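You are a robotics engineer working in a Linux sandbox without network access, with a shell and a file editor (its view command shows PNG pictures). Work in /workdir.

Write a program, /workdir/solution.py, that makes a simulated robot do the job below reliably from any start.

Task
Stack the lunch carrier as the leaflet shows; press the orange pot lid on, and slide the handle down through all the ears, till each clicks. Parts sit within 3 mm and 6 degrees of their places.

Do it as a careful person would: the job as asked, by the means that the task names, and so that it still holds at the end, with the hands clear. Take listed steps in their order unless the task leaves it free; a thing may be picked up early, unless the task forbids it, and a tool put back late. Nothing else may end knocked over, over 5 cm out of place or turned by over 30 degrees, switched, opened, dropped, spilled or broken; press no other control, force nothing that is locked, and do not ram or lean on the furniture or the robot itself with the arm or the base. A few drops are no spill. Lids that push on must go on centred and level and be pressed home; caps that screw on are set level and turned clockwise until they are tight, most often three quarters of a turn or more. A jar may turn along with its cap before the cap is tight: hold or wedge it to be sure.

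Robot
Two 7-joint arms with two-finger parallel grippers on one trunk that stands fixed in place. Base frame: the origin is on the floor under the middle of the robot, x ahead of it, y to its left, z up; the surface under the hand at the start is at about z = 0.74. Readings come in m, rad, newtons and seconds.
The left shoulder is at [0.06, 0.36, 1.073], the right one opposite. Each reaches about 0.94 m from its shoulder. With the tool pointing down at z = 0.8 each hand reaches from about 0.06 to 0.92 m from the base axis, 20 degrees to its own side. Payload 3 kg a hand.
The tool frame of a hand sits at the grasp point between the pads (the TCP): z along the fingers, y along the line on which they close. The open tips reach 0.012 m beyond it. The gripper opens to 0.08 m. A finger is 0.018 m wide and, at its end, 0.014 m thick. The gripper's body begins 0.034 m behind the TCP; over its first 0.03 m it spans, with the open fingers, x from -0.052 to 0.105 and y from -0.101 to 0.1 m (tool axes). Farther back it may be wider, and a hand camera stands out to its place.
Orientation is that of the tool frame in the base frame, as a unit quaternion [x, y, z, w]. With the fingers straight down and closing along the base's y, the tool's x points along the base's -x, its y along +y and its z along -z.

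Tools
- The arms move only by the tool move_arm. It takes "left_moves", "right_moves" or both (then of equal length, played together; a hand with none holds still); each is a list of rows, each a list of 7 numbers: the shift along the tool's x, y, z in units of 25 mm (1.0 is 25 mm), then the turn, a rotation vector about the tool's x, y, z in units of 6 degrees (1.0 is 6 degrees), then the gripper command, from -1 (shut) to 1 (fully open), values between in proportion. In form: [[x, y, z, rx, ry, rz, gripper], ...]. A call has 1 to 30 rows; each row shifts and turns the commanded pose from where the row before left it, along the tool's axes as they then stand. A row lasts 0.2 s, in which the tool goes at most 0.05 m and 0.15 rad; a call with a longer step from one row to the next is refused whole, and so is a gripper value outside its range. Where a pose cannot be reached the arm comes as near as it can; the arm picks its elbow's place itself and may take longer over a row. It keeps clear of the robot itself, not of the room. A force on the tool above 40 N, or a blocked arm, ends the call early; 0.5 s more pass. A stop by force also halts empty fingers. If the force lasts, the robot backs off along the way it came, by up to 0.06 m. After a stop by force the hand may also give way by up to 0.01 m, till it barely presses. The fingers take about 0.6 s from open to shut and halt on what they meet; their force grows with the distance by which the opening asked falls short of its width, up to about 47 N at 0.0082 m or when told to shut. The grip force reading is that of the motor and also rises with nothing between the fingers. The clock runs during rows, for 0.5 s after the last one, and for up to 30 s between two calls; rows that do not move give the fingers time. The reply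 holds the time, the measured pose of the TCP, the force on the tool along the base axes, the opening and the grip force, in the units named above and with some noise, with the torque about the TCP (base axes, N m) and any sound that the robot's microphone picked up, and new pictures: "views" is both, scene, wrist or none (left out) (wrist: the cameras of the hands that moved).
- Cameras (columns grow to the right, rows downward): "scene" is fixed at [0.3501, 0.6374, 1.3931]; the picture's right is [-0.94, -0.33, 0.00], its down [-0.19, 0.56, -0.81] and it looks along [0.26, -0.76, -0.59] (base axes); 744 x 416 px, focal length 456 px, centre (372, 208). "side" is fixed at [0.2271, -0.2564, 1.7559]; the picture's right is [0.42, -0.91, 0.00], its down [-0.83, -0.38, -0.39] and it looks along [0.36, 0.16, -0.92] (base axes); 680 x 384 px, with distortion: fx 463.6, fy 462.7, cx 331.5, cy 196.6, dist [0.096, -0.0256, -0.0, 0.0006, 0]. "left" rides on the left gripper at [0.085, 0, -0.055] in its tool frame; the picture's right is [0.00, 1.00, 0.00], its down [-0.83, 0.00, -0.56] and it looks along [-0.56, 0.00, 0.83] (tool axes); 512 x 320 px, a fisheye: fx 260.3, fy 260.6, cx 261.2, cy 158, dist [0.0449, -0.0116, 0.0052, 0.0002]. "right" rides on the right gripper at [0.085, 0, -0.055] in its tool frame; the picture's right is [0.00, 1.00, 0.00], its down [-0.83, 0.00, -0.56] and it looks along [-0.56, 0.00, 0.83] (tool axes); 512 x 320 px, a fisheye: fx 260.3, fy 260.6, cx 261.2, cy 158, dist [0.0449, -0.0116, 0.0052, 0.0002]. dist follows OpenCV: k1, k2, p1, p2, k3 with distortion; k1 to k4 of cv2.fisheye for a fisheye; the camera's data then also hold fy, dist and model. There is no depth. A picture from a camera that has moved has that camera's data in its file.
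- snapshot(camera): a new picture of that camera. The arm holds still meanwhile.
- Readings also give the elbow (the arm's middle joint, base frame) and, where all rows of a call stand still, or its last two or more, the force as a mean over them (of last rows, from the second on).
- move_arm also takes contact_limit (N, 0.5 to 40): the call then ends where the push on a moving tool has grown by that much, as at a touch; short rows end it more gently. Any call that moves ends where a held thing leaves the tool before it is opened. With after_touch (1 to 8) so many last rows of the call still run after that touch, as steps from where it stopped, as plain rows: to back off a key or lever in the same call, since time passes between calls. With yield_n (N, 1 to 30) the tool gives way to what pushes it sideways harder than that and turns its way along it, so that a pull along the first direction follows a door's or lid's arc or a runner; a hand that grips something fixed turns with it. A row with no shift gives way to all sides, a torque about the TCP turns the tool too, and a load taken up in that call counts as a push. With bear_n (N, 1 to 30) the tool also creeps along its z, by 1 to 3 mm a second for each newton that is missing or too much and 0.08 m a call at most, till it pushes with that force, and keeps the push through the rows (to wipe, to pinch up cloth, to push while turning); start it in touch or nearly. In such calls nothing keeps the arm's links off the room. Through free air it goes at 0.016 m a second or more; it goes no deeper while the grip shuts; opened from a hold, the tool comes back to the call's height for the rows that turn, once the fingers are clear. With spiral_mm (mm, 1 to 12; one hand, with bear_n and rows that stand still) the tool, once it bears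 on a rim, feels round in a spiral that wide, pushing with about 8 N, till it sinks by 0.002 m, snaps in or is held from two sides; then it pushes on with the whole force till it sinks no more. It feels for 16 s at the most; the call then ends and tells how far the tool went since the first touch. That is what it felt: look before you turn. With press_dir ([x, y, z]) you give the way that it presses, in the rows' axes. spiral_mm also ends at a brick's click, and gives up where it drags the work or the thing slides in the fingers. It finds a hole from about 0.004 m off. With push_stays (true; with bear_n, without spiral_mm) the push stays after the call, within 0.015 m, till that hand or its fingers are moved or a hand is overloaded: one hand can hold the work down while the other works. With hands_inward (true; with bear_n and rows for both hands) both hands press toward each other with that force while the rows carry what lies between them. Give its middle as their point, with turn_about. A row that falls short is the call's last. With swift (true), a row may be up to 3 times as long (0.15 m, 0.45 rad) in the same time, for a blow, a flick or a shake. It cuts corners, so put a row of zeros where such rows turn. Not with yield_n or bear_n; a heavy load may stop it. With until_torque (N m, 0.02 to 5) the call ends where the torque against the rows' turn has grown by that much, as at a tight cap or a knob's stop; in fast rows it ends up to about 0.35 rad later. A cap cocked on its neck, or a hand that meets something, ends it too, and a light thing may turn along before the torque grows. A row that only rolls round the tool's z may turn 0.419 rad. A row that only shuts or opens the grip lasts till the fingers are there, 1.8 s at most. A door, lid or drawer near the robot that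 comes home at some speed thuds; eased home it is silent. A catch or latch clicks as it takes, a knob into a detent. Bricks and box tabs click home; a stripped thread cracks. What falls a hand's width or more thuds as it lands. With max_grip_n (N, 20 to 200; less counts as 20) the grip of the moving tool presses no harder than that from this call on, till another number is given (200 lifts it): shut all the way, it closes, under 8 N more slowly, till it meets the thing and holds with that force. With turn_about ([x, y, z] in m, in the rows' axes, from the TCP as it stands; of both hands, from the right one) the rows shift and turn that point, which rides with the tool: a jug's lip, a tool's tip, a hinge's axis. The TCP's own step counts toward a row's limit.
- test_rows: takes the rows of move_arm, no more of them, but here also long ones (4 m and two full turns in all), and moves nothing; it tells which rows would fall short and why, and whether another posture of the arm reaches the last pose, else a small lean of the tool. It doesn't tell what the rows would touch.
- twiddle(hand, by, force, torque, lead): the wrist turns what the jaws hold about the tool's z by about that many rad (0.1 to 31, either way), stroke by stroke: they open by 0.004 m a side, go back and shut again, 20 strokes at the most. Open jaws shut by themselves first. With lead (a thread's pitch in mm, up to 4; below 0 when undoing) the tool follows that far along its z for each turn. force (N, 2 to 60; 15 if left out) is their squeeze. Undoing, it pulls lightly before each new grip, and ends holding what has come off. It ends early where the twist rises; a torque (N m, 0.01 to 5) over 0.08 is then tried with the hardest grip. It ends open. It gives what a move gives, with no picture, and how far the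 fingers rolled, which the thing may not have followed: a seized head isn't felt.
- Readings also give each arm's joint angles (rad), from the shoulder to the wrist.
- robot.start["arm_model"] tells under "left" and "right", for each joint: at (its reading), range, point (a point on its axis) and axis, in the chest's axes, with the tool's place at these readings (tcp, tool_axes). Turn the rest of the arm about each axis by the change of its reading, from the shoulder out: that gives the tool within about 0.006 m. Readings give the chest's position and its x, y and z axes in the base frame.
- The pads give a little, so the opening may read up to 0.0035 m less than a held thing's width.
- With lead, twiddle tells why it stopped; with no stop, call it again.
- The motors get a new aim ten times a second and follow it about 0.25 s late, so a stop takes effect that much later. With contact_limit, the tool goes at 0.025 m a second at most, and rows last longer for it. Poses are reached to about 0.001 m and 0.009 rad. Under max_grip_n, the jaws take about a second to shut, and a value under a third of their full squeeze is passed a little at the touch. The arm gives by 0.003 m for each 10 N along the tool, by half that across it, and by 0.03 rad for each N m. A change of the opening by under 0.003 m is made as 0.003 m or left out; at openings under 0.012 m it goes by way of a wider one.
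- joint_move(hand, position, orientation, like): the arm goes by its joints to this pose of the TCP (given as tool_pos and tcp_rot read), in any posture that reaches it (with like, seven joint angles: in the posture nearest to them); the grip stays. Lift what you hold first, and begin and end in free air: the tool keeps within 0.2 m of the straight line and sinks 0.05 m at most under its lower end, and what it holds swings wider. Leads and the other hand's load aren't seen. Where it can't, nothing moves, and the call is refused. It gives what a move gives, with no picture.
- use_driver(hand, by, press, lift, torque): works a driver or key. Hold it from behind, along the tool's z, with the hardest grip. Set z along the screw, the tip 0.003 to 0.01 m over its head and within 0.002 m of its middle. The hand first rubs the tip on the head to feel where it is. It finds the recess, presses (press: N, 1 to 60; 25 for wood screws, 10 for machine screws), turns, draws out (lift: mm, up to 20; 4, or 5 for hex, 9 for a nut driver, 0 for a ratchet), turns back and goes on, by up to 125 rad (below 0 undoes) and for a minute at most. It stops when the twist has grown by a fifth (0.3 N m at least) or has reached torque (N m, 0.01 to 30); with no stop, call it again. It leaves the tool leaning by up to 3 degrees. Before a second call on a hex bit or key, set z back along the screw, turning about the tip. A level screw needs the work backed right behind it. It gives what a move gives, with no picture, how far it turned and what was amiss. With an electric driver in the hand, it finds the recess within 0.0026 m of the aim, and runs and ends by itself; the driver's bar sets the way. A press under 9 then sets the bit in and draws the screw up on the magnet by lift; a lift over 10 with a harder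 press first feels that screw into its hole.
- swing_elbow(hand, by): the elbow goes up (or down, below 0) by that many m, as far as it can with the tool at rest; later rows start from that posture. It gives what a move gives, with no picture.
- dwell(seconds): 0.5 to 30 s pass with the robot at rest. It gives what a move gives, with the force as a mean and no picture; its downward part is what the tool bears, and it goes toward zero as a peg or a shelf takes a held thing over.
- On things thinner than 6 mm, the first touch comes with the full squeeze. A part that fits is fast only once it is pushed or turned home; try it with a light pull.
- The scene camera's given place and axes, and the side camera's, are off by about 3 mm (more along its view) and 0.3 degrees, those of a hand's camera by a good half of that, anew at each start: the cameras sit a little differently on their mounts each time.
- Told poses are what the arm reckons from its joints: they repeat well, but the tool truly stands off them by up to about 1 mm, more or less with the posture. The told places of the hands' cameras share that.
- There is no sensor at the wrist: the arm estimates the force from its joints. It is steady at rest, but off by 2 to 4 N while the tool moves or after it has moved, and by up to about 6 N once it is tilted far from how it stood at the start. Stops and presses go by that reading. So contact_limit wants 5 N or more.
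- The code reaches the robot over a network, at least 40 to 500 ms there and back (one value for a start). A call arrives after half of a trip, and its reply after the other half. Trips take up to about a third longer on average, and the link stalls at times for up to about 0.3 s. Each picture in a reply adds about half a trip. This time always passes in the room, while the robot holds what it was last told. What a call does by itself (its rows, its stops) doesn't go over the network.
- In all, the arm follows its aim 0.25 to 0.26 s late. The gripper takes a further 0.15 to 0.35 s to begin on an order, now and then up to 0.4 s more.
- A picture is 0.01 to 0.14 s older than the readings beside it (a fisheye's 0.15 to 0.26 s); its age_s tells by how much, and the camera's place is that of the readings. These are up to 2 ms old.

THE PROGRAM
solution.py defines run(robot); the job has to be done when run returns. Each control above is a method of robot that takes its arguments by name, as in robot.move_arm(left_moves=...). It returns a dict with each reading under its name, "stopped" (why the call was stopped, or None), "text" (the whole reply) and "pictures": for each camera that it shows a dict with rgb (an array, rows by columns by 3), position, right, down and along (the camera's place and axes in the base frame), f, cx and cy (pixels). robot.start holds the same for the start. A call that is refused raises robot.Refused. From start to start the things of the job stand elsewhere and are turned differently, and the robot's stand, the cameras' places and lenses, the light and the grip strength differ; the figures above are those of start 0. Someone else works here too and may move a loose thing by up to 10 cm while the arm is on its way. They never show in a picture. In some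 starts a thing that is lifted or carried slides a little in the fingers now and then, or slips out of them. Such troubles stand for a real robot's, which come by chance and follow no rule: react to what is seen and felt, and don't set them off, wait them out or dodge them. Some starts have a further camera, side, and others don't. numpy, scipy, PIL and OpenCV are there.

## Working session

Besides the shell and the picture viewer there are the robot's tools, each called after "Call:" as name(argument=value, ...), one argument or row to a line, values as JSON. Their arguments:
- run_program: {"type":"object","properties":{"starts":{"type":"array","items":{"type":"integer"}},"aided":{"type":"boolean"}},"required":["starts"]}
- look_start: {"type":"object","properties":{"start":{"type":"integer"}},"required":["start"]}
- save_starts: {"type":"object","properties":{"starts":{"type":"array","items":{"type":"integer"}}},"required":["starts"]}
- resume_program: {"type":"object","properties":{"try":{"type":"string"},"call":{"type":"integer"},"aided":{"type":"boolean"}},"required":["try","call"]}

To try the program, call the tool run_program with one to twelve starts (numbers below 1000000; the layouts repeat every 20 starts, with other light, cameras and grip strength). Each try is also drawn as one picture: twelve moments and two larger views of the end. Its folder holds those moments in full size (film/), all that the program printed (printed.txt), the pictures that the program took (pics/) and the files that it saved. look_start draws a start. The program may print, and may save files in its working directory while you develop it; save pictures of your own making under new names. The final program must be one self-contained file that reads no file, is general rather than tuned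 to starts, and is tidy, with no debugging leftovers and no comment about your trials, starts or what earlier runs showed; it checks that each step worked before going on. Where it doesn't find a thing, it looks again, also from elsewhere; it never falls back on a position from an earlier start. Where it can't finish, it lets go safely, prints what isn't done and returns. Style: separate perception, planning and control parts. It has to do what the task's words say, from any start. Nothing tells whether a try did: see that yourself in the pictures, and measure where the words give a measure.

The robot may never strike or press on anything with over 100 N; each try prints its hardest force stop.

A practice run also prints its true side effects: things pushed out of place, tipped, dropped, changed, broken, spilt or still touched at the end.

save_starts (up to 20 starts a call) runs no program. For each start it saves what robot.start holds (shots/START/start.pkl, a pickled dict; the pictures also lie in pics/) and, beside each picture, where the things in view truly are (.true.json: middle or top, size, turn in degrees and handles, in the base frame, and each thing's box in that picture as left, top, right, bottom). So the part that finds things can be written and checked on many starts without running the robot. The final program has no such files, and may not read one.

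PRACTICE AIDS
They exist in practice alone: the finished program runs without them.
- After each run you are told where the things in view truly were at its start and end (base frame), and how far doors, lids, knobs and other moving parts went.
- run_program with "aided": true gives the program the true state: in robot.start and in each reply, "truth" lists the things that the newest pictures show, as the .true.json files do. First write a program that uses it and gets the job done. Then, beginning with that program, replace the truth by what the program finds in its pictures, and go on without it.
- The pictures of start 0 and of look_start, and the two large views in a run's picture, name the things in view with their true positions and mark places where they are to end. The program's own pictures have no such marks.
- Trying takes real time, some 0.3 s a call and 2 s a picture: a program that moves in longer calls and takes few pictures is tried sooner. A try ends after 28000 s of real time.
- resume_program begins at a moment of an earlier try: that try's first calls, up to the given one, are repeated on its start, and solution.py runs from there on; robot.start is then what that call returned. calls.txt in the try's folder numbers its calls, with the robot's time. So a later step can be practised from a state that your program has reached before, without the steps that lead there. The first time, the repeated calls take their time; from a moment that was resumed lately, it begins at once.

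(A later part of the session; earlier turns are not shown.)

```bash
cd /workdir && cat src/45_scene.py src/60_hand.py
```

```text
class Scene:
    """What is known of the parts: where each one is, and which of them are in the stack."""

    SEARCH_ORDER = [INNER_LID, TOP_LID, GREEN_TIN, RED_TIN, POT_LID, CREAM_TIN, POT, HANDLE]
    FAIR_SCORE, GOOD_SCORE = 0.33, 0.6

    def __init__(self):
        self.poses, self.stack, self.levels, self.board = {}, [CREAM_TIN], [], None

    @property
    def level(self):
        """The height of the board; until it is measured, a little over that of the table."""
        return float(np.median(self.levels)) if self.levels else 0.75

    def pose_of(self, part):
        if part not in self.poses:
            raise Setback(f"the {part} is nowhere to be seen")
        return self.poses[part]

    def others(self, *parts):
        return [(part, pose) for part, pose in self.poses.items() if part not in parts]

    def loose(self):
        return [part for part in self.SEARCH_ORDER if part not in self.stack or self.stack == [part]]

    def to_stack(self):
        return [part for part in SEATS if part not in self.stack]

    def top_tin(self):
        return [part for part in self.stack if part.has_ears][-1]

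    def top(self):
        """The part by which the stack is seen from above."""
        return TOP_LID if TOP_LID in self.stack else self.top_tin()

    def stacked(self, *parts):
        return [(part, pose) for part, pose in self.others(*parts) if part in self.stack]

    def is_over_base(self, pose):
        return flat_distance(pose, self.pose_of(CREAM_TIN)) < Tin.radius

    def is_base_covered(self):
        return CREAM_TIN in self.poses and GREEN_TIN in self.poses and self.is_over_base(self.poses[GREEN_TIN])

    def seat_of(self, part, like=None):
        """The part's pose in the stack; of those that will do, the one that is turned most like `like`."""
        seat = SEATS[part]
        support = self.pose_of(seat.support)
        yaw = yaw_of(support)
        if like is not None:
            yaw = yaw_of(like) + (wrap(yaw - yaw_of(like), np.pi) if part.has_ears or part is HANDLE else 0.0)
        return upright(support[:3, 3] + seat.height * Z, yaw)

    # ---- From afar ------------------------------------------------------------------------

    def survey(self, parts, views):
        """Looks for these loose parts in pictures from above. Gives those that it misses."""
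        maps = [hue_maps(view, self.level) for view in views]
        if len(self.stack) > 1:
            self.follow_stack(views, maps)
        self.poses = {part: pose for part, pose in self.poses.items() if part is CREAM_TIN or part not in parts}
        for part in parts:
            if part is not CREAM_TIN or not self.is_base_covered():
                self.look_for(part, views, maps)
        feet = [pose[2, 3] for part, pose in self.poses.items() if part.has_ears or part is INNER_LID]
        if feet and not self.levels:
            self.levels.append(np.median(feet))
        if self.board is None and len(self.poses) > 5:
            self.board = board_outline(views, maps, self.level, self.others())
        return [part for part in parts if part not in self.poses]

    def look_for(self, part, views, maps):
        self.poses.pop(part, None)
        score, pose = 0.0, None
        for found in self.findings(part, views, maps):
            score, pose = max((score, pose), found, key=lambda pair: pair[0])
            if score > self.GOOD_SCORE:
                break
        if score > self.FAIR_SCORE:
            self.poses[part] = turned_right(part, pose, views, self.others()) if part.has_ears else pose

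    def findings(self, part, views, maps):
        """The best finding on the board, then on the stack if the part is due there, then beside the board."""
        others, places = self.others(), np.column_stack([WORK_AREA, np.full(len(WORK_AREA), self.level)])
        for other, pose in others:
            if other is not HANDLE:
                places = places[np.linalg.norm(places[:, :2] - pose[:2, 3], axis=1) > other.radius]
        spread = loose_spread(part, height=0.003 if self.levels else 0.01, tilt=0.1 if part is TOP_LID else 0.01)
        yield search(part, places, spread, views, maps, others)
        anyhow = loose_spread(part, height=0.008, tilt=0.15)
        if part is self.to_stack()[0] and SEATS[part].support in self.poses:
            seat = self.seat_of(part)
            if part is HANDLE:
                guesses = [(raised(seat, up), [0.002, 0.002, 0.005, 0.02, 0.02, 0.03]) for up in (0.02, 0.07, 0.11)]
                track = refit(part, guesses, views, others)
                yield track.support / part.clearness if is_sound(track, part) else 0.0, track.pose
            else:
                yield search(part, places_round(seat, 0.05), anyhow, views, maps, others, on_board=False)
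        yield search(part, places - BOARD_THICKNESS / 2 * Z, anyhow, views, maps, others, on_board=False)

    def follow_stack(self, views, maps):
        """Finds the top of the stack, and takes the rest of it along if it has been shifted or turned."""
        top, tin = self.top(), self.top_tin()
        before, spread = self.poses[top], loose_spread(top, height=0.002)
        track = refit(top, [(before, spread)], views, self.stacked(top))
        if not is_sound(track, top) or flat_distance(track.pose, before) > 0.004:
            score, now = search(top, places_round(before, 0.12), spread, views, maps, [], on_board=False)
            if score < self.GOOD_SCORE:
                return
            self.move_stack(before, upright(now[:3, 3], yaw_of(before)))
        before = self.poses[tin]
        track = Track(tin.marks, turned_right(tin, before, views, self.stacked(tin), span=30), views,
                      loose_spread(tin, place=0.001, height=0.001), self.stacked(tin))
        fit([track], (3, 2, 1.5))
        if track.support > 0.5 * tin.clearness and abs(wrap(yaw_of(track.pose) - yaw_of(before))) > deg(2):
            self.move_stack(before, upright(before[:3, 3], yaw_of(track.pose)))

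    def move_stack(self, before, now):
        """Shifts and turns the whole stack on the board as one of its parts has been."""
        motion = upright([*now[:2, 3], 0], yaw_of(now) - yaw_of(before)) @ shift(*-before[:2, 3])
        for part in self.stack:
            self.poses[part] = motion @ self.poses[part]

    # ---- From close by --------------------------------------------------------------------

    def measure_loose(self, part, view):
        """Measures a loose part in a close picture. False if it is not near where it was."""
        before, others = self.poses[part], self.others(part)
        yaw = np.arctan2(before[1, 0], before[0, 0])
        flat = loose_spread(part, height=0.002 if part.has_ears else 0.0005, tilt=0.005)
        guesses = [(lying(part, [*before[:2, 3], level], yaw), flat)
                   for level in (self.level, self.level - BOARD_THICKNESS)]
        anyhow = (before, loose_spread(part, height=0.005, tilt=0.1))
        guesses = guesses + [anyhow] if agree(before, guesses[0][0], 0.006, deg(4)) else [anyhow] + guesses
        track = refit(part, guesses, [view], others)
        if is_sound(track, part) and part.has_ears:
            track = refit(part, [(turned_right(part, track.pose, [view], others), track.spread)], [view], others)
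        if not is_sound(track, part):
            return False
        self.poses[part] = track.pose
        if part.has_ears and abs(track.pose[2, 3] - self.level) < 0.005 and tilt_of(track.pose) < deg(1):
            self.levels.append(track.pose[2, 3])
        return True

    def measure_stack(self, views):
        """Measures the stack by its top, and the open pot if it shows. False if the stack is not there."""
        top = self.top()
        spread = loose_spread(top, place=0.004, height=0.0003, yaw=0.05)
        track = refit(top, [(self.poses[top], spread)], views, self.others(top))
        if not is_sound(track, top):
            return False
        self.move_stack(self.poses[top], track.pose)
        if self.stack[-1] is POT:
            track = Track(POT.rim, self.poses[POT], views, loose_spread(POT, 0.002, 0.0002), self.others(POT))
            fit([track], (6, 4, 2, 1.5))
            if track.share > 0.7 and is_sound(track, POT):
                self.poses[POT] = upright([*track.pose[:2, 3], self.poses[POT][2, 3]])
        return True

    def measure_placed(self, part, pose, view):
        """The pose of a part that was let go near this pose, however it has settled, or None.

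        In the shade of a tin the picture can only confirm the pose.
        """
        if part in INNER_PARTS:
            edges, spread = POT.rim if part is POT else part.outline, loose_spread(part, 0.001, 0.0003, 0.01)
            track = Track(edges, pose, [view], spread, self.others(part))
            fit([track], (5, 3, 2, 1.5))
            return track.pose if track.support > 0.35 else None
        spread = loose_spread(part, 0.005, 0.004, 0.05, 0.05)
        track = refit(part, [(pose, spread), (raised(pose, 0.005), spread)], [view], self.others(part))
        return track.pose if is_sound(track, part) else None


# =============================================================================
# Control
# =============================================================================

class Hand:
    """One arm with its gripper and camera."""

    CREEP = 0.0015  # metres a row, where a touch is due

    def __init__(self, robot, side):
        self.robot, self.side = robot, side
        self.arm = Arm(side, np.add(robot.start["chest position"], robot.start["arm_model"][side]["point"][1]))
        self.read(robot.start)
        self.in_tool, self.mount = inverse(self.pose) @ camera_pose(robot.start["pictures"][side]), np.zeros(6)
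        self.asked, self.clicked, self.parked = 0.08, False, False
        self.part = self.grasp = self.held = None  # what it holds, how, and that part's pose in the tool frame

    def read(self, reply):
        self.reply = reply
        turned = Rotation.from_quat(reply[self.side + "_tcp_rot"]).as_matrix()
        self.pose = frame(reply[self.side + "_tool_pos"], turned)
        self.opening = reply[self.side + "_opening"]

    @property
    def load_pose(self):
        return self.pose @ self.held

    def tool_for(self, goal):
        """The tool pose that brings the held part to the goal."""
        return goal @ inverse(self.held)

    def send(self, twists, **options):
        """Plays the twists as rows. Gives the reason if they were cut short."""
        rows = [[*map(float, np.r_[twist[:3] / 0.025, twist[3:] / deg(6)]), self.asked / 0.04 - 1] for twist in twists]
        self.parked = False
        for first in range(0, len(rows), 30):
            try:
                self.read(self.robot.move_arm(**{self.side + "_moves": rows[first:first + 30]}, **options))
            except self.robot.Refused as refusal:
                raise Setback(f"a move was refused ({refusal})")
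            self.clicked |= bool(re.search(r"heard:.*(click|snap)", self.reply["text"]))
            if self.part and (self.opening < 0.4 * self.grasp.width or "left the tool" in str(self.reply["stopped"])):
                lost, self.part = self.part, None
                raise Slip(f"the {lost} slipped out of the fingers")
            if self.reply["stopped"]:
                return self.reply["stopped"]
        return None

    def twists(self, start, target, step):
        """Even steps along a straight line, with the yaw changing the way that the wrist can turn."""
        yaw_from, yaw_to = self.arm.heading(start), self.arm.heading(target)
        unturned = turn(Z, -yaw_from) @ start
        lean, way = rotvec(inverse(unturned) @ turn(Z, -yaw_to) @ target), target[:3, 3] - start[:3, 3]
        angle = np.hypot(yaw_to - yaw_from, np.linalg.norm(lean))
        count = int(max(np.linalg.norm(way) / step, angle / min(0.13, 5 * step))) + 1
        poses = [frame(start[:3, 3] + s * way,
                       (turn(Z, yaw_from + s * (yaw_to - yaw_from)) @ unturned @ turn(lean, s))[:3, :3])
                 for s in np.linspace(0, 1, count + 1)]
        return [twist_between(a, b) for a, b in zip(poses, poses[1:])]

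    def move(self, target, step=None):
        """Goes through free air to the target, at `step` metres a row."""
        stopped = self.send(self.twists(self.pose, target, step or (0.025 if self.part else 0.04)))
        if stopped or not agree(self.pose, target, 0.012, deg(4)):
            raise Setback(f"the {self.side} arm did not get where it was sent ({stopped})")

    def rise(self, height):
        if self.pose[2, 3] < height - 0.003:
            self.move(at_height(self.pose, height))

    def travel(self, target, height):
        """Goes up to the height, across, and down to the target."""
        self.rise(height)
        self.move(at_height(target, max(height, target[2, 3])))
        if target[2, 3] < height - 0.003:
            self.move(target)

    def feel_down(self, target, step=0.005, creep=0.007, limit=7):
        """Goes down to the target, the last stretch very slowly. True if it touched something on the way."""
        if creep and self.pose[2, 3] > target[2, 3] + creep + 0.002:
            near = raised(target, creep)
            twists = self.twists(self.pose, near, step) + self.twists(near, target, self.CREEP)
        else:
            twists = self.twists(self.pose, target, self.CREEP if creep else step)
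        return bool(self.send(twists, contact_limit=limit))

    def press(self, most=38):
        """Pushes on what the fingertips touch, harder and harder until it clicks, and lets off again."""
        touch, pushed = self.pose, np.zeros(6)
        while not self.clicked and self.reply[self.side + "_ft_force"][2] < most and pushed[2] < 0.06:
            step = np.r_[twist_between(self.pose, touch)[:2], 0.003, 0, 0, 0]
            if self.send([step / 3] * 3):
                return
            pushed += step
        pushed[2] -= twist_between(touch, self.pose)[2]
        self.send([-pushed / 4] * 4)

    def wait(self, rows, **options):
        return self.send([np.zeros(6)] * rows, **options)

    def open(self, opening):
        self.asked, self.part = opening, None
        self.wait(1)

    def shut(self, force=FULL_GRIP):
        self.asked = 0.0
        self.wait(1, max_grip_n=force)

    def look(self):
        self.wait(2, views="wrist")
        view = View(self.reply["pictures"][self.side], self.pose[:3, 3], self.in_tool, self.mount, self.opening)
        self.pose = view.tool
        return view

    def look_at_load(self, others):
        """A picture, in which the held part's pose in the hand is measured anew."""
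        view = self.look()
        held = held_pose(self.part, self.held, view, others)
        if held is None:
            raise Setback(f"the {self.part} does not sit in the hand as it should")
        self.held = held
        return view

    def draw_back(self):
        """Takes the open fingers off what they have let go."""
        self.move(self.pose @ shift(z=-0.06) if is_level(self.pose) else raised(self.pose, 0.05), step=0.015)

    def park(self):
        if not self.parked:
            if is_level(self.pose):
                self.draw_back()
            self.rise(1.06 if is_level(self.pose) else 1.02)
            self.move(pointing_down(self.arm.shoulder + (0.32, self.arm.sign * 0.17, 0.01)))
            self.parked = True
```

```bash
cd /workdir && cat src/70_job.py; cat hooks.py force_a.py
```

```text
class Job:
    """The steps of the leaflet, and what to do when one of them goes wrong."""

    # Where the cameras stand for a survey: two distances ahead, and the y of the left and the right one.
    SURVEYS = [((0.49, 0.62), (0.17, -0.27)), ((0.42, 0.56), (0.04, -0.40)), ((0.52, 0.64), (0.30, -0.15))]
    TRIES = 10

    def __init__(self, robot):
        self.hands = {side: Hand(robot, side) for side in ("left", "right")}
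        self.scene = Scene()
        self.planner = Planner({side: hand.arm for side, hand in self.hands.items()}, self.scene)
        self.calibrated = False
        self.trying = []  # the sides and tool poses of the plan under way

    def use(self, side):
        """Gives one hand, with the other out of its way."""
        for hand in self.hands.values():
            if hand.side != side:
                hand.park()
        return self.hands[side]

    def go_over(self, hand, tool):
        load = apply(hand.held, bulk_of(hand.part)) if hand.part else np.zeros((0, 3))
        hand.travel(tool, self.planner.travel_height(hand.pose, tool, load))

    # ---- Looking --------------------------------------------------------------------------

    def survey(self):
        """Finds all parts from above; from other places, too, if one is missing."""
        missing = self.scene.loose()
        for distances, sides in self.SURVEYS:
            for hand in self.hands.values():
                if self.calibrated:
                    hand.park()
                hand.open(0.08)
            views = []
            for x, lean in zip(distances, deg([25, 15])):
                for hand, y in zip(self.hands.values(), sides):
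                    attitude = pointing_down((0, 0, 0)) @ turn(Y, lean)
                    hand.move(shift(x, y, 1.15) @ attitude @ shift(*-hand.in_tool[:3, 3]))
                    views.append(hand.look())
            if not self.calibrated:
                calibrate(views[0::2])
                calibrate(views[1::2])
                self.calibrated = True
            missing = self.scene.survey(missing, views)
            if not missing:
                break
        self.planner.blocked = []
        if self.scene.board is None:
            raise Setback("not found: " + ", ".join(map(str, missing)))

    def look_at_stack(self, height, sides):
        """Brings a hand to this height over the top tin's foot, and measures the stack from there."""
        side, tool = self.planner.reach_over(self.scene.poses[self.scene.top_tin()][:3, 3] + height * Z, sides)
        hand = self.use(side)
        self.go_over(hand, tool)
        if not self.scene.measure_stack([hand.look()]):
            raise Setback("the stack is not where it was")
        return hand

    # ---- Taking and leaving ---------------------------------------------------------------

    def approach(self, part, plan_for):
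        """Brings a hand over the part and measures it there. Gives the plan that fits what is seen."""
        for _ in range(3):
            before, plan = self.scene.pose_of(part), plan_for()
            self.trying = [(plan.side, pose @ plan.grasp.pose) for pose in (before, plan.goal)]
            hand = self.use(plan.side)
            hand.asked = plan.grasp.open_to
            self.go_over(hand, self.planner.hover(part, plan.grasp))
            if not self.scene.measure_loose(part, hand.look()):
                raise Setback(f"the {part} is not where it was")
            now = self.scene.poses[part]
            gap = self.planner.clearance(now @ plan.grasp.pose, plan.grasp.open_to, self.planner.posts_round(part, now))
            if agree(before, now, *((0.015, deg(8)) if gap > 0.004 else (0.002, deg(2)))):
                return hand, plan
        raise Setback(f"the {part} does not stand still")

    def take(self, hand, part, grasp):
        """Closes on a part that the hand is over, and lifts it clear."""
        before = self.scene.poses[part]
        near = raised(before @ grasp.pose, 0.03)
        if hand.feel_down(near, creep=0, limit=9):
            raise Setback(f"the hand met something on its way to the {part}")
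        if not self.scene.measure_loose(part, hand.look()) or not agree(before, self.scene.poses[part], 0.005, deg(5)):
            raise Setback(f"the {part} has moved")
        tool = self.scene.poses[part] @ grasp.pose
        hand.move(raised(tool, 0.025))
        if hand.feel_down(tool, step=0.004, creep=0.004) and not agree(hand.pose, tool, 0.003):
            raise Setback(f"the hand met something on its way to the {part}")
        hand.shut(grasp.force)
        hand.wait(2)
        if abs(hand.opening - grasp.width) > max(0.0016, 0.12 * grasp.width):
            hand.open(grasp.open_to)
            raise Setback(f"the fingers missed the {part}")
        seen = inverse(hand.pose) @ self.scene.poses.pop(part)
        hand.part, hand.grasp, hand.clicked = part, grasp, False
        hand.held = inverse(grasp.pose) if part is HANDLE else seen  # the pads set the flat strap straight
        hand.move(raised(hand.pose, 0.025), step=0.01)

    def fetch(self, part, plan_for):
        """Takes the part up for the last leg of its way, after any halts on the board. Gives hand and goal."""
        for _ in range(3):
            hand, plan = self.approach(part, plan_for)
            self.take(hand, part, plan.grasp)
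            if plan.last:
                return hand, plan.goal
            self.set_down(hand, plan.goal)
        raise Setback(f"the {part} does not get to its place")

    def let_go(self, hand):
        """Opens, draws back, and notes where the part was left."""
        self.scene.poses[hand.part] = hand.load_pose
        hand.open(hand.grasp.let_go)
        hand.draw_back()

    def set_down(self, hand, goal):
        """Stands the held part on the board."""
        part = hand.part
        self.go_over(hand, hand.tool_for(raised(goal, Tin.height + 0.02)))
        held = held_pose(part, hand.held, hand.look(), self.scene.others())
        hand.held = hand.held if held is None else held
        if not hand.feel_down(hand.tool_for(raised(goal, -0.004)), creep=0.012):
            hand.feel_down(raised(hand.pose, -BOARD_THICKNESS))
        if hand.load_pose[2, 3] > goal[2, 3] + (0.015 if held is None else 0.005):
            self.planner.blocked.append((*goal[:2, 3], Tin.radius, self.scene.level + Tin.height))
            raise Setback(f"something is in the way of the {part}")
        self.let_go(hand)
        if not self.scene.measure_loose(part, hand.look()):
            raise Setback(f"the {part} is not where it was put")

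    # ---- Stacking -------------------------------------------------------------------------

    def ready_base(self):
        """Measures the cream tin, and stands it better if the later steps need that."""
        def plan_for():
            goal = self.planner.base_pose()
            return self.planner.route(CREAM_TIN, self.scene.poses[CREAM_TIN] if goal is None else goal)

        for _ in range(3):
            hand, plan = self.approach(CREAM_TIN, plan_for)
            if self.planner.base_pose() is None:
                return
            self.take(hand, CREAM_TIN, plan.grasp)
            self.set_down(hand, plan.goal)
            if plan.last:
                return

    def is_seated(self, part, pose, play=0.0025):
        seat = self.scene.seat_of(part, pose)
        high, slant = (0.0035, deg(6)) if part in INNER_PARTS else (0.002, deg(2))
        return (flat_distance(pose, seat) < play and pose[2, 3] < seat[2, 3] + high and tilt_of(pose) < slant
                and abs(wrap(yaw_of(pose) - yaw_of(seat))) < deg(2.5))

    def line_up(self, hand, goal):
        """Steers the held part, by eye, until it hangs true just over the rim that takes it. Gives its aim."""
        part, seat, views = hand.part, SEATS[hand.part], []
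        rim = self.scene.poses[self.scene.top_tin()][2, 3] + Tin.height
        self.go_over(hand, hand.tool_for(at_height(goal, rim + 0.012 + MOST_SLIDE)))
        for gap in (0.007, 0.002):
            views.append(hand.look_at_load(self.scene.others()))
            if not self.scene.measure_stack(views):
                raise Setback(f"the {seat.support} is not where it was")
            goal = self.planner.aim_of(part, goal)
            hand.feel_down(hand.tool_for(at_height(goal, rim + gap)), step=0.004, creep=0)
        if part in (POT, POT_LID):
            for gap in (0.008, 0.003):
                hand.feel_down(hand.tool_for(raised(goal, seat.entry - seat.height + gap)), step=0.004, creep=0)
        return goal

    def put_in_stack(self, hand, goal):
        """Lowers the held part into its seat and lets go once it sits there. Gives the pose at which it stays."""
        part = hand.part
        for tries_left in range(3, -1, -1):
            goal = self.line_up(hand, goal)
            hand.feel_down(hand.tool_for(raised(goal, -0.0015)), step=0.002)
            if part not in INNER_PARTS:
                self.scene.measure_stack([hand.look_at_load(self.scene.others())])
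            if self.is_seated(part, hand.load_pose):
                break
            if not tries_left:
                raise Setback(f"the {part} does not go into its seat")
        self.let_go(hand)
        pose = self.scene.measure_placed(part, self.scene.seat_of(part, goal), hand.look())
        if pose is None or not self.is_seated(part, pose):
            raise Setback(f"the {part} did not stay in its seat")
        self.scene.poses[part] = upright([*pose[:2, 3], goal[2, 3]], yaw_of(pose))

    def press_home(self, hand, part, top):
        """Presses on the middle of a part, `top` over its origin, with the shut fingertips until it clicks."""
        tool = pointing_down(self.scene.seat_of(part)[:3, 3] + (top + 0.0115) * Z, yaw_of(hand.pose))
        hand.shut()
        hand.feel_down(raised(tool, 0.006), creep=0)
        if not hand.feel_down(raised(tool, -0.012), creep=0.018):
            raise Setback(f"the {part} is not there to be pressed")
        hand.press()
        hand.draw_back()
        if not hand.clicked:
            raise Setback(f"the {part} did not click")

    def stack_part(self, part):
        """Brings a round part into the stack."""
        if part is GREEN_TIN and not self.scene.is_base_covered():
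            self.ready_base()
        hand, goal = self.fetch(part, lambda: self.planner.route(part, self.scene.seat_of(part)))
        self.put_in_stack(hand, goal)
        if part is POT_LID:
            self.press_home(hand, part, POT_LID.height)

    # ---- The handle -----------------------------------------------------------------------

    def slide_in(self, hand):
        """Stands the held handle up beside the stack and slides it down through the ears until it rests."""
        seat = SEATS[HANDLE]
        home = self.planner.aim_of(HANDLE, upright((0, 0, 0), np.pi))
        over = raised(home, seat.entry - seat.height + 0.015)
        self.go_over(hand, raised(hand.tool_for(over), 0.05) @ shift(z=-0.12))
        for aside in [(0, 0), (0, 0), (0.004, 0), (-0.004, 0), (0, 0.005), (0, -0.005)]:
            hand.look_at_load(self.scene.others())
            self.go_over(hand, hand.tool_for(over @ shift(*aside)))
            hand.look_at_load(self.scene.others())
            hand.feel_down(hand.tool_for(raised(over, -0.01) @ shift(*aside)), step=0.003, creep=0)
            touched = hand.feel_down(hand.tool_for(raised(home, -0.008)), step=0.003, creep=0.016, limit=8)
            if touched and abs(hand.load_pose[2, 3] - home[2, 3]) < 0.006:
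                return self.let_go(hand)
            hand.rise(hand.tool_for(over)[2, 3])
        raise Setback("the handle does not go through the ears")

    def fit_handle(self, part):
        hand = self.hands["right"]
        if not self.scene.is_over_base(self.scene.pose_of(HANDLE)):
            self.look_at_stack(0.13, ["right"])
            self.fetch(HANDLE, lambda: self.planner.route(HANDLE, self.scene.seat_of(HANDLE)))
            self.slide_in(hand)
            hand.park()
        grip = self.scene.poses[HANDLE][:3, 3]
        self.go_over(self.use("right"), self.planner.reach_over(grip + 0.06 * Z, ["right"])[1])
        self.press_home(hand, HANDLE, HANDLE.grip[2])

    # ---- The whole job --------------------------------------------------------------------

    def free_hands(self):
        """Leaves whatever a hand still holds on the board, and takes the hands aside."""
        for hand in self.hands.values():
            if hand.part:
                self.set_down(hand, self.planner.resting_place(hand.side, hand.part, hand.grasp, hand.load_pose))
        for hand in self.hands.values():
            hand.park()

    def add(self, part):
        """Does the leaflet's step for a part; after a setback it looks at everything anew and tries again."""
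        for number in range(self.TRIES):
            try:
                if number and self.calibrated:
                    self.free_hands()
                if number or not self.calibrated:
                    self.survey()
                self.trying = []
                (self.fit_handle if part is HANDLE else self.stack_part)(part)
                self.scene.stack.append(part)
                return True
            except Setback as setback:
                self.planner.shunned += [] if isinstance(setback, Slip) else self.trying
                print(f"Setback with the {part}: {setback}.")
        return False

    def finish(self):
        """Takes the hands clear. A part that cannot be brought to a free spot is lowered where it is."""
        for _ in range(3):
            try:
                return self.free_hands()
            except Setback as setback:
                print(f"Setback while clearing the hands: {setback}.")
        for hand in self.hands.values():
            with contextlib.suppress(Setback):
                if hand.part:
                    hand.feel_down(at_height(hand.pose, self.scene.level), step=0.003)
                    self.let_go(hand)
                hand.park()


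def run(robot):
    job = Job(robot)
    for part in SEATS:
        if not job.add(part):
            break
    job.finish()
    left = job.scene.to_stack()
    print("Not done: " + ", ".join(map(str, left)) + "." if left else "The carrier is stacked; pot lid and handle clicked.")


# ---- dev hooks ----
import pickle, sys, traceback
np.set_printoptions(precision=1, suppress=True, linewidth=200)
LOG = []
def log(*a): LOG.append(" ".join(str(x) for x in a))
class Recorder:
    def __init__(s, robot): s.robot = robot; s.start = robot.start; s.Refused = robot.Refused; s.calls = []
    def __getattr__(s, name):
        def call(**k):
            r = getattr(s.robot, name)(**k)
            s.calls.append((name, k, {**r, "pictures": {c: {a: b for a, b in p.items() if a != "rgb"} for c, p in r.get("pictures", {}).items()}}))
            heard = [l for l in r["text"].splitlines() if "heard" in l]
            if r.get("stopped") or heard: log("   #%d" % len(s.calls), str(r.get("stopped"))[:70], *heard)
            return r
        return call
REC = [None]
def ncall(): return len(REC[0].calls)
def _wrap(cls, name, after=None, before=None):
    f = getattr(cls, name)
    def g(*a, **k):
        if before: before(*a)
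        r = f(*a, **k)
        if after: after(r, *a)
        return r
    setattr(cls, name, g)
def tw(t): return np.r_[t[:3] * 1000, np.degrees(t[3:])]
TRACKS = []
_refit = refit
def refit(part, guesses, views, *a):
    t = _refit(part, guesses, views, *a); TRACKS.append((ncall(), part, t, views[-1].load))
    k = [i for i, g in enumerate(guesses) if g[0] is t.expected]
    log("     fit #%d" % ncall(), part, "sup %.2f sh %.2f" % (t.support, t.share), "g", k, "d", tw(twist_between(guesses[0][0], t.pose)), "z %.1f" % (t.pose[2, 3] * 1000)); return t
_search = search
def search(part, places, *a, **k):
    r = _search(part, places, *a, **k)
    if r[0] < 0.7 or k: log("     search", part, "%.2f" % r[0], k, None if r[1] is None else r[1][:3, 3] * 1000)
    return r
for _n in ("survey", "ready_base", "add", "take", "set_down", "put_in_stack", "press_home", "slide_in", "free_hands", "look_at_stack"):
    _wrap(Job, _n, before=lambda s, *a, n=_n: log("#%d" % ncall(), n, *[getattr(x, "side", x) for x in a if isinstance(x, (Hand, RoundPart, Handle))]))
def _off(s, pose):
    b = s.scene.poses[CREAM_TIN]; return np.r_[(pose - b)[:2, 3] * 1000, np.degrees(wrap(yaw_of(pose) - yaw_of(b), np.pi))]
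_wrap(Job, "is_seated", lambda r, s, part, pose: log("   seated?", part, r, tw(twist_between(s.scene.seat_of(part, pose), pose)), "from base", _off(s, pose)))
_wrap(Hand, "feel_down", lambda r, s, t, *a: log("   feel #%d" % ncall(), r, tw(twist_between(t, s.pose)), "F", s.reply[s.side + "_ft_force"], "z %.1f" % (s.pose[2, 3] * 1000)))
_wrap(Hand, "shut", lambda r, s, *a: log("   shut", s.opening, s.reply[s.side + "_grasp_force"]))
_wrap(Scene, "survey", lambda r, s, *a: log("   found level %.1f" % (s.level * 1000), "missing", r))
_wrap(Planner, "route", lambda r, s, part, goal: log("   route", part, "%.1f" % r.cost, r.side, "last" if r.last else "halt", "lean %.0f" % np.degrees(r.grasp.lean), r.goal[:3, 3] * 1000))
_wrap(Scene, "measure_placed", lambda r, s, part, *a: r is None and log("   placed: none"))
_wrap(Scene, "move_stack", before=lambda s, a, b: (flat_distance(a, b) > 0.0015 or abs(wrap(yaw_of(a) - yaw_of(b))) > 0.025) and log("   stack moved", tw(twist_between(a, b))))
_print = print
def print(*a): log("PRINT", *a); _print(*a)
_run = run
def run(robot):
    REC[0] = rec = Recorder(robot)
    try: _run(rec)
    except Exception as e:
        log(traceback.format_exc()); _print("EXC", repr(e), "at call", ncall())
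    if type(robot).__name__ != "Replay":
        open("log.txt", "w").write("\n".join(LOG) + "\n"); pickle.dump((robot.start, rec.calls), open("rec.pkl", "wb"))

# ---- dev: one artificial setback after each part is put in ----
DONE = set()
def _once(key):
    if key not in DONE:
        DONE.add(key); raise Slip("FORCED")
_wrap(Job, "put_in_stack", lambda r, s, hand, goal: _once(s.scene.to_stack()[0]))
_wrap(Job, "slide_in", lambda r, s, hand: _once(HANDLE))
```

```bash
cd /workdir && cat src/50_plan.py; cat rp.py ed.py
```

```text
# =============================================================================
# Planning
# =============================================================================

# pose: the tool in the part's frame; open_to, let_go: openings before and after the hold;
# width: what the opening reads with the part held; force: the limit of the squeeze.
Grasp = namedtuple("Grasp", "pose open_to let_go width force lean", defaults=[0.0])
# One leg of a part's way; `last` is False if the goal is only a halt on the board.
Plan = namedtuple("Plan", "cost side grasp goal last", defaults=[True])

FULL_GRIP, SOFT_GRIP = 200, 20
MOST_SLIDE = 0.02  # how far a part can sink in the fingers and still be held
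CAMERA_ROUND_RIM = deg(57.6)  # how far round a tin the camera stands from the fingers on its wall


def grasps_of(part):
    """The ways to hold a part.

    Tins are held by the wall where a flower is in view, and the handle by the top of a leg (the
    first way is the one for sliding it in). The rest is held by the middle, with the hand leaning
    if a neighbour leaves no room.
    """
    if part is HANDLE:
        return [Grasp(frame((leg * HANDLE.half_span, 0.0067, -0.024), np.array([Z, -X, -Y]).T) @ turn(Z, yaw),
                      0.02, 0.026, 0.0025, FULL_GRIP) for yaw in (0, np.pi) for leg in (1, -1)]
    if part.has_ears:
        return [Grasp(pointing_down(0.0535 * radial(angle) + (part.height - 0.008) * Z, angle - sign * np.pi / 2),
                      0.026, 0.016, 0.0027, FULL_GRIP)
                for angle in deg(np.arange(0, 360, 10)) for sign in (-1, 1)
                if abs(wrap(angle, np.pi)) > deg(38) and abs(wrap(angle + sign * CAMERA_ROUND_RIM, np.pi)) > deg(28)]
    height, *rest = {INNER_LID: (0.018, 0.050, 0.036, 0.021, FULL_GRIP),
                     TOP_LID: (0.030, 0.050, 0.036, 0.021, FULL_GRIP),
                     POT: (0.028, 0.060, 0.045, 0.036, SOFT_GRIP),
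                     POT_LID: (0.0138, 0.062, 0.050, 0.043, SOFT_GRIP)}[part]
    return [Grasp(pointing_down((height + 0.003 * (lean != 0)) * Z, yaw) @ turn(Y, lean), *rest, lean)
            for yaw in deg(np.arange(0, 360, 15)) for lean in deg([0, -15, -26, 25, 40])]


def posts_of(part, pose):
    """Upright cylinders that cover a part: rows of x, y, radius and the height of the top."""
    if part is HANDLE:
        spots = [(x, 0, -z) for x in (-HANDLE.half_span, HANDLE.half_span) for z in np.arange(0, 0.2, 0.016)]
        spots += [(x, 0, 0) for x in np.arange(-0.048, 0.05, 0.016)]
        return np.array([(x, y, 0.010, z + 0.009) for x, y, z in apply(pose, spots)])
    slope = abs(np.sin(tilt_of(pose)))
    posts = [(*pose[:2, 3], s.radius, pose[2, 3] + s.high + slope * s.radius) for s in part.solids]
    if part.has_ears:
        ears = apply(pose, [(sign * 0.059, 0, part.ear_high) for sign in (-1, 1)])
        posts += [(x, y, 0.017, z) for x, y, z in ears]
    return np.array(posts)


def bulk_of(part):
    """Points that span the part, in its own frame."""
    if part is HANDLE:
        return box_corners((-HANDLE.half_span, 0, -HANDLE.leg_length), (HANDLE.half_span, 0, 0))
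    return (part.ear_reach if part.has_ears else part.radius) * radial(deg(np.arange(0, 360, 30)))


def lattice(low, high, spacing=0.015):
    """Points all over the faces of a box."""
    axes = [np.linspace(a, b, int(np.ceil((b - a) / spacing)) + 1) for a, b in zip(low, high)]
    points = np.stack(np.meshgrid(*axes), -1).reshape(-1, 3)
    return points[((points == low) | (points == high)).any(1)]


# The hand without its fingers (tool frame): the body, the box behind it, the camera and the wrist.
PALM = np.vstack([lattice((-0.024, -0.101, -0.050), (0.024, 0.101, -0.034)),
                  lattice((-0.031, -0.101, -0.107), (0.031, 0.101, -0.066), 0.021),
                  lattice((-0.052, -0.017, -0.082), (-0.026, 0.017, -0.044)),
                  lattice((0.024, -0.025, -0.084), (0.113, 0.025, -0.050)),
                  lattice((-0.045, -0.045, -0.190), (0.045, 0.045, -0.107), 0.03)])
FINGER = np.vstack([lattice((-0.009, 0, -0.008), (0.009, 0.015, 0.012), 0.01),
                    lattice((-0.011, 0.008, -0.034), (0.011, 0.027, -0.016), 0.011)])


def hand_points(opening):
    finger = FINGER + opening / 2 * Y
    return np.vstack([PALM, finger, finger * [1, -1, 1]])


class Arm:
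    """Where an arm reaches with ease."""

    def __init__(self, side, shoulder):
        self.shoulder, self.sign = np.asarray(shoulder), 1 if side == "left" else -1

    def azimuth(self, tool):
        away = tool[:3, 3] - self.shoulder
        return np.arctan2(away[1], away[0])

    def roll(self, tool):
        """How far a tool that points down is turned from the middle of the wrist's range."""
        return wrap(yaw_of(tool) - self.azimuth(tool) + self.sign * deg(45))

    def heading(self, tool):
        """The tool's yaw, counted the way that the wrist can turn."""
        if is_level(tool):
            return yaw_of(tool)
        return self.roll(tool) + self.azimuth(tool) - self.sign * deg(45)

    def stretch(self, tool):
        """The distance from the shoulder to the wrist."""
        away = tool[:3, 3] - 0.207 * tool[:3, 2] - self.shoulder
        along = away @ tool[:3, 2]
        return np.hypot(along, np.linalg.norm(away - along * tool[:3, 2]) - 0.088)

    def strain(self, tool):
        """0 for an easy pose, more for an awkward one, and infinite out of reach or near the other hand."""
        stretch = self.stretch(tool)
        if not 0.25 < stretch < 0.705 or abs(self.roll(tool)) > deg(140) or self.sign * tool[1, 3] < -0.32:
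            return np.inf
        return 0.3 * (self.heading(tool) - self.azimuth(tool) / 2) ** 2 + 30 * max(0.0, stretch - 0.66)


def is_level(tool):
    """Whether the fingers point sideways rather than down."""
    return tool[2, 2] > -0.5


def shortfall(value, wanted):
    return max(0.0, wanted - value)


def cheapest(plans):
    return min((plan for plan in plans if plan and plan.cost < np.inf), key=lambda plan: plan.cost, default=None)


class Planner:
    """Chooses hands, grasps and spots."""

    def __init__(self, arms, scene):
        self.arms, self.scene = arms, scene
        self.shunned = []  # the sides and tool poses of plans that went wrong
        self.blocked = []  # posts where something unseen was in the way

    # ---- Room for the hand ----------------------------------------------------------------

    def posts(self, *skipped):
        return np.vstack([np.reshape(self.blocked, (-1, 4))]
                         + [posts_of(*entry) for entry in self.scene.others(*skipped)])

    def posts_round(self, part, pose):
        """What the hand has to keep off when it holds the part there; on the stack, it is above that."""
        on_stack = part is not CREAM_TIN and self.scene.is_over_base(pose)
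        return self.posts(part, *(self.scene.stack if on_stack else ()))

    def clearance(self, tool, opening, posts):
        """The gap that the hand keeps when it comes straight down to this pose.

        It also keeps off the board, and off the leaflet, which leans back behind the board.
        """
        points = apply(tool, hand_points(opening))
        posts = posts[np.linalg.norm(posts[:, :2] - tool[:2, 3], axis=1) - posts[:, 2] < 0.17]
        aside = np.hypot(points[:, :1] - posts[:, 0], points[:, 1:2] - posts[:, 1]) - posts[:, 2]
        heights = points[:, 2] - self.scene.level
        return min(np.maximum(aside, points[:, 2:] - posts[:, 3]).min(initial=0.05), heights[:len(PALM)].min(),
                   (self.scene.board[:, 0, 0].max() + 0.02 + 0.6 * heights - points[:, 0]).min())

    def effort(self, side, tool, opening, posts):
        strain = self.arms[side].strain(tool)
        gap = self.clearance(tool, opening, posts) if strain < np.inf else -np.inf
        if gap < -0.002:
            return np.inf
        failures = sum(side == other and agree(tool, pose, 0.025, deg(25)) for other, pose in self.shunned)
        return strain + 40 * shortfall(gap, 0.02) + 600 * shortfall(gap, 0.006) + 3 * failures

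    def hover(self, part, grasp):
        """The tool pose over a grasp from which the part is looked at, clear of all neighbours."""
        pose = self.scene.poses[part]
        posts = self.posts_round(part, pose)
        tools = [raised(pose @ grasp.pose, height) for height in np.arange(0.07, 0.2, 0.02)]
        return next((tool for tool in tools if self.clearance(tool, grasp.open_to, posts) > 0.015), tools[-1])

    def travel_height(self, start, end, load):
        """How high the tool has to be to pass over everything on a straight way with its load (points)."""
        offsets = np.vstack([np.vstack([hand_points(0.08), load]) @ tool[:3, :3].T for tool in (start, end)])
        posts, way = self.posts(), end[:2, 3] - start[:2, 3]
        share = np.clip((posts[:, :2] - start[:2, 3]) @ way / (way @ way + 1e-9), 0, 1)
        aside = np.linalg.norm(posts[:, :2] - start[:2, 3] - share[:, None] * way, axis=1) - posts[:, 2]
        near = aside < np.linalg.norm(offsets[:, :2], axis=1).max() + 0.02
        highest = max([self.scene.level + Tin.height, *posts[near, 3]])
        return highest - offsets[:, 2].min() + 0.02 + (MOST_SLIDE if len(load) else 0.0)

    # ---- Ways for the parts ---------------------------------------------------------------

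    def takes(self, part, start, straight=False):
        """The ways to take the part where it lies; of a part that is the same all round, each hand's best."""
        posts, plans = self.posts_round(part, start), []
        for side in self.arms:
            ways = [Plan(self.effort(side, start @ grasp.pose, grasp.open_to, posts) + 3 * abs(grasp.lean),
                         side, grasp, start) for grasp in grasps_of(part) if not (straight and grasp.lean)]
            plans += ways if part.has_ears or part is HANDLE else [cheapest(ways)]
        return [plan for plan in plans if plan and plan.cost < np.inf]

    def transfer(self, part, takes, goal):
        """The easiest of the takes for bringing the part to the goal, or None."""
        period = 360 if part is HANDLE else 180 if part.has_ears else 15
        goals, posts = [goal @ turn(Z, yaw) for yaw in deg(np.arange(0, 360, period))], self.posts_round(part, goal)
        return cheapest(take._replace(goal=end, cost=take.cost + self.effort(
            take.side, end @ take.grasp.pose, take.grasp.let_go, posts)) for take in takes for end in goals)

    def free_spots(self, part):
        """Places on the board with room for the part, each with a drawback if it is tight or near the edge."""
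        spots, posts = WORK_GRID[::2, ::2].reshape(-1, 2), self.posts(part)
        margins = [cv2.pointPolygonTest(self.scene.board, tuple(spot), True) for spot in spots]
        gaps = (np.linalg.norm(spots[:, None] - posts[:, :2], axis=2) - posts[:, 2]).min(1)
        gaps -= part.ear_reach if part.has_ears else part.radius
        return [(spot, 60 * shortfall(gap, 0.04) + 60 * shortfall(margin, part.radius + 0.015))
                for spot, gap, margin in zip(spots, gaps, margins) if gap > 0.006 and margin > 0.027]

    def halts(self, part):
        """Poses all over the board in which the part can be left for a while, each with its drawback."""
        if part is HANDLE:
            ahead, y = self.scene.board[:, 0, 0], self.scene.pose_of(CREAM_TIN)[1, 3]
            x = (ahead.min() + ahead.max() - HANDLE.leg_length) / 2
            return [(lying(HANDLE, (x, y - aside, self.scene.level), deg(-90)), 0.0) for aside in (0.22, 0.18)]
        spots = []
        for spot, drawback in sorted(self.free_spots(part), key=lambda pair: pair[1]):
            if all(np.linalg.norm(spot - other) > 0.035 for other, _ in spots):
                spots.append((spot, drawback))
        return [(upright([*spot, self.scene.level], yaw), drawback)
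                for spot, drawback in spots for yaw in deg([0, 90] if part.has_ears else [0])]

    def last_leg(self, part, start, goal):
        if part is HANDLE:
            grasp = grasps_of(HANDLE)[0]
            cost = self.effort("right", start @ grasp.pose, grasp.open_to, self.posts_round(part, start))
            return cheapest([Plan(cost, "right", grasp, goal)])
        return self.transfer(part, self.takes(part, start, straight=True), goal)

    def route(self, part, goal):
        """The next leg of the part's way to the goal: all of it, or to a halt where it is taken anew."""
        start = self.scene.pose_of(part)
        plans = [self.last_leg(part, start, goal)]
        if not plans[0] or plans[0].cost > 5:
            takes = self.takes(part, start)
            for halt, drawback in self.halts(part):
                if cheapest(plans) and cheapest(plans).cost < drawback + 4.5:
                    break
                first = self.transfer(part, takes, halt)
                second = first and self.last_leg(part, halt, goal)
                if second:
                    plans.append(first._replace(cost=first.cost + second.cost + drawback + 3, last=False))
        if not cheapest(plans):
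            raise Setback(f"no hand can bring the {part} to its place")
        return cheapest(plans)

    def resting_place(self, side, part, grasp, now):
        """A pose nearby on the board in which this hand can leave the part that it holds."""
        plans = []
        for halt, drawback in self.halts(part):
            take = Plan(drawback + 10 * flat_distance(halt, now), side, grasp, now)
            plans.append(self.transfer(part, [take], halt))
        if not cheapest(plans):
            raise Setback(f"there is no room to put the {part} down")
        return cheapest(plans).goal

    def base_pose(self):
        """Where the cream tin should stand instead of where it does, or None if it stands well.

        The right hand has to reach it and to pass beside the stack for the other parts, and the
        ears have to point roughly ahead for that hand to bring the handle in from the side.
        """
        now = self.scene.pose_of(CREAM_TIN)
        room = {POT: 0.14, POT_LID: 0.14, GREEN_TIN: 0.16, RED_TIN: 0.17, INNER_LID: 0.16, TOP_LID: 0.16, HANDLE: 0.085}
        neighbours = [(posts_of(part, pose)[:None if part is HANDLE else 1, :2], room[part])
                      for part, pose in self.scene.others(CREAM_TIN)]

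        def drawback(spot):
            cramped = sum(shortfall(np.linalg.norm(middles - spot, axis=1).min(), gap) for middles, gap in neighbours)
            stretch = self.arms["right"].stretch(pointing_down([*spot, self.scene.level + 0.03]))
            return 100 * cramped + 300 * shortfall(0.68, stretch)

        on_board = agree(now, upright([*now[:2, 3], self.scene.level], yaw_of(now)), 0.004, deg(2))
        if on_board and deg(-30) < wrap(yaw_of(now), np.pi) < deg(20) and drawback(now[:2, 3]) < 1:
            return None
        spots = [spot for spot, _ in self.free_spots(CREAM_TIN)
                 if cv2.pointPolygonTest(self.scene.board, tuple(spot), True) > Tin.radius]
        spots += [now[:2, 3]] if on_board else []
        steps = np.linalg.norm(spots - now[:2, 3], axis=1)
        costs = [drawback(spot) + 20 * step + 150 * shortfall(0.042, step) for spot, step in zip(spots, steps)]
        return upright([*spots[np.argmin(costs)], self.scene.level], deg(-5))

    def aim_of(self, part, like):
        """Where to put the part within the play of its seat, so that the stack does not creep off its axis."""
        seat = self.scene.seat_of(part, like)
        if part in (POT, POT_LID):
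            return seat
        base = self.scene.poses[CREAM_TIN]
        pull = (base - seat)[:2, 3]
        pull *= min(1.0, 0.0007 / (np.linalg.norm(pull) + 1e-9))
        turned = np.clip(wrap(yaw_of(base) - yaw_of(seat), np.pi), deg(-1), deg(1))
        return shift(*pull) @ seat @ turn(Z, turned)

    def reach_over(self, spot, sides):
        """The hand and the tool pose, fingers down, that reach a spot over the stack most easily."""
        tools = [pointing_down(spot, yaw) for yaw in deg(np.arange(0, 360, 15))]
        return min(((side, tool) for side in sides for tool in tools), key=lambda way: self.arms[way[0]].strain(way[1]))
"""helpers: pictures of a recorded run"""
from dev import *
import os
def load_run(name):
    st,calls=pickle.load(open(f'/workdir/runs/{name}/rec.pkl','rb'))
    files={h:sorted(glob.glob(f'/workdir/runs/{name}/pics/*_{h}.png')) for h in('left','right','scene','side')}
    idx={h:(1 if files[h] and os.path.basename(files[h][0]).startswith('000') else 0) for h in files}
    for _,k,r in calls:
        for h,p in r.get('pictures',{}).items():
            p['file']=files[h][idx[h]]; idx[h]+=1
    return st,calls
def rgb(p): return cv2.imread(p['file'])[:,:,::-1].copy()
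def pic(calls,k):
    h,p=next(iter(calls[k-1][2]['pictures'].items())); return h,dict(p,rgb=rgb(p))
def crops(name,ks,box=(156,60,366,300),scale=2,cols=4,gain=1.0,gamma=1.0):
    st,calls=load_run(name); ims=[]
    for k in ks:
        im=pic(calls,k)[1]['rgb'][box[1]:box[3],box[0]:box[2]]
        im=np.clip(255*(im/255.)**gamma*gain,0,255).astype(np.uint8)
        im=np.ascontiguousarray(cv2.resize(im,None,fx=scale,fy=scale,interpolation=cv2.INTER_CUBIC)); cv2.putText(im,str(k),(4,16),0,0.5,(255,255,0)); ims.append(im)
    save(ims,cols)
def views_of(name):
    st,calls=load_run(name); M={}; IT={}; V={}
    for h in('left','right'):
        IT[h]=inverse(tool_of(st,h))@camera_pose(st['pictures'][h]); M[h]=np.zeros(6)
    def view(k):
        h,p=pic(calls,k); r=calls[k-1][2]
        return View(p,np.array(r[h+'_tool_pos']),IT[h],M[h],r[h+'_opening'])
    ks=[k+1 for k,c in enumerate(calls) if c[2].get('pictures')][:4]
    vs=[view(k) for k in ks]; calibrate(vs[0::2]); calibrate(vs[1::2])
    return calls,view
def truth(calls,k): return {NAMES[t['name']]:t for t in calls[k-1][2]['truth'] if t['name'] in NAMES}
def tw(t): return np.r_[t[:3]*1000,np.degrees(t[3:])]
def sub(path, old, new):
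    path='/workdir/src/'+path if not path.startswith('/') else path
    s=open(path).read(); assert s.count(old)==1,(path,old,s.count(old)); open(path,'w').write(s.replace(old,new))
```

```bash
cd /workdir && ls runs | tr '\n' ' '; echo; grep -H "PRINT Setback" runs/0{15,16,17,18,19,20,21}_*/log.txt | sed 's/runs\///; s/\/log.txt:PRINT Setback with the//' | head -80
```

```text
002_start1 003_start1 004_start1 005_start0 005_start2 005_start3 005_start7 006_start20 006_start21 006_start22 006_start23 006_start24 006_start25 006_start26 006_start27 006_start28 006_start29 006_start32 006_start34 007_start1 008_start1 009_start1 010_start1 011_start1 012_start1 013_start1 014_start4 015_start5 016_start6 017_start8 017_start9 018_start1 019_start0 019_start3 019_start5 020_start41 020_start42 020_start44 020_start46 020_start47 020_start48 020_start49 020_start50 020_start51 020_start52 020_start53 020_start54 021_start11 021_start15 021_start16 021_start17 021_start18 021_start19 021_start47 021_start49 021_start50 021_start53 022_start10 022_start12 022_start13 022_start14 023_start10 023_start12 023_start13 
019_start0 green tin: the cream tin slipped out of the fingers.
019_start0 orange pot lid: the orange pot lid slipped out of the fingers.
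019_start0 cream top lid: the cream top lid slipped out of the fingers.
019_start0 cream top lid: the cream top lid slipped out of the fingers.
019_start0 handle: the handle slipped out of the fingers.
019_start0 handle: the handle slipped out of the fingers.
019_start0 handle: the handle is not where it was.
019_start3 red tin: the red tin has moved.
019_start5 green tin: the green tin is not where it was.
019_start5 handle: the right arm did not get where it was sent (None).
020_start42 cream top lid: the cream top lid slipped out of the fingers.
020_start42 cream top lid: the cream top lid slipped out of the fingers.
020_start42 handle: the handle slipped out of the fingers.
020_start42 handle: the handle slipped out of the fingers.
020_start44 yellow inner lid: the yellow inner lid slipped out of the fingers.
020_start44 sambal pot: the sambal pot slipped out of the fingers.
020_start44 cream top lid: the cream top lid slipped out of the fingers.
020_start44 handle: the handle slipped out of the fingers.
020_start46 green tin: the cream tin is not where it was.
020_start47 green tin: the cream tin has moved.
020_start47 green tin: the green tin slipped out of the fingers.
020_start47 cream top lid: the cream top lid slipped out of the fingers.
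020_start47 cream top lid: the cream top lid slipped out of the fingers.
020_start47 handle: the handle slipped out of the fingers.
020_start48 green tin: the green tin has moved.
020_start49 yellow inner lid: the yellow inner lid has moved.
020_start49 handle: the handle has moved.
020_start49 handle: the handle does not sit in the hand as it should.
020_start49 handle: the handle is not there to be pressed.
020_start49 handle: the handle is not there to be pressed.
020_start49 handle: the handle is not where it was.
020_start49 handle: the handle is not there to be pressed.
020_start49 handle: the handle is not there to be pressed.
020_start49 handle: the handle is not there to be pressed.
020_start49 handle: the handle is not there to be pressed.
020_start49 handle: the handle is not where it was.
020_start50 green tin: the cream tin is not where it was.
020_start53 cream top lid: the cream top lid did not stay in its seat.
020_start53 handle: the handle slipped out of the fingers.
020_start53 handle: the handle slipped out of the fingers.
020_start53 handle: the handle does not go through the ears.
020_start53 handle: the handle slipped out of the fingers.
020_start54 green tin: the cream tin slipped out of the fingers.
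020_start54 green tin: the cream tin slipped out of the fingers.
020_start54 handle: the handle slipped out of the fingers.
021_start50 green tin: the green tin slipped out of the fingers.
021_start50 red tin: the green tin is not where it was.
021_start50 handle: the handle slipped out of the fingers.
021_start53 cream top lid: the cream top lid slipped out of the fingers.
```

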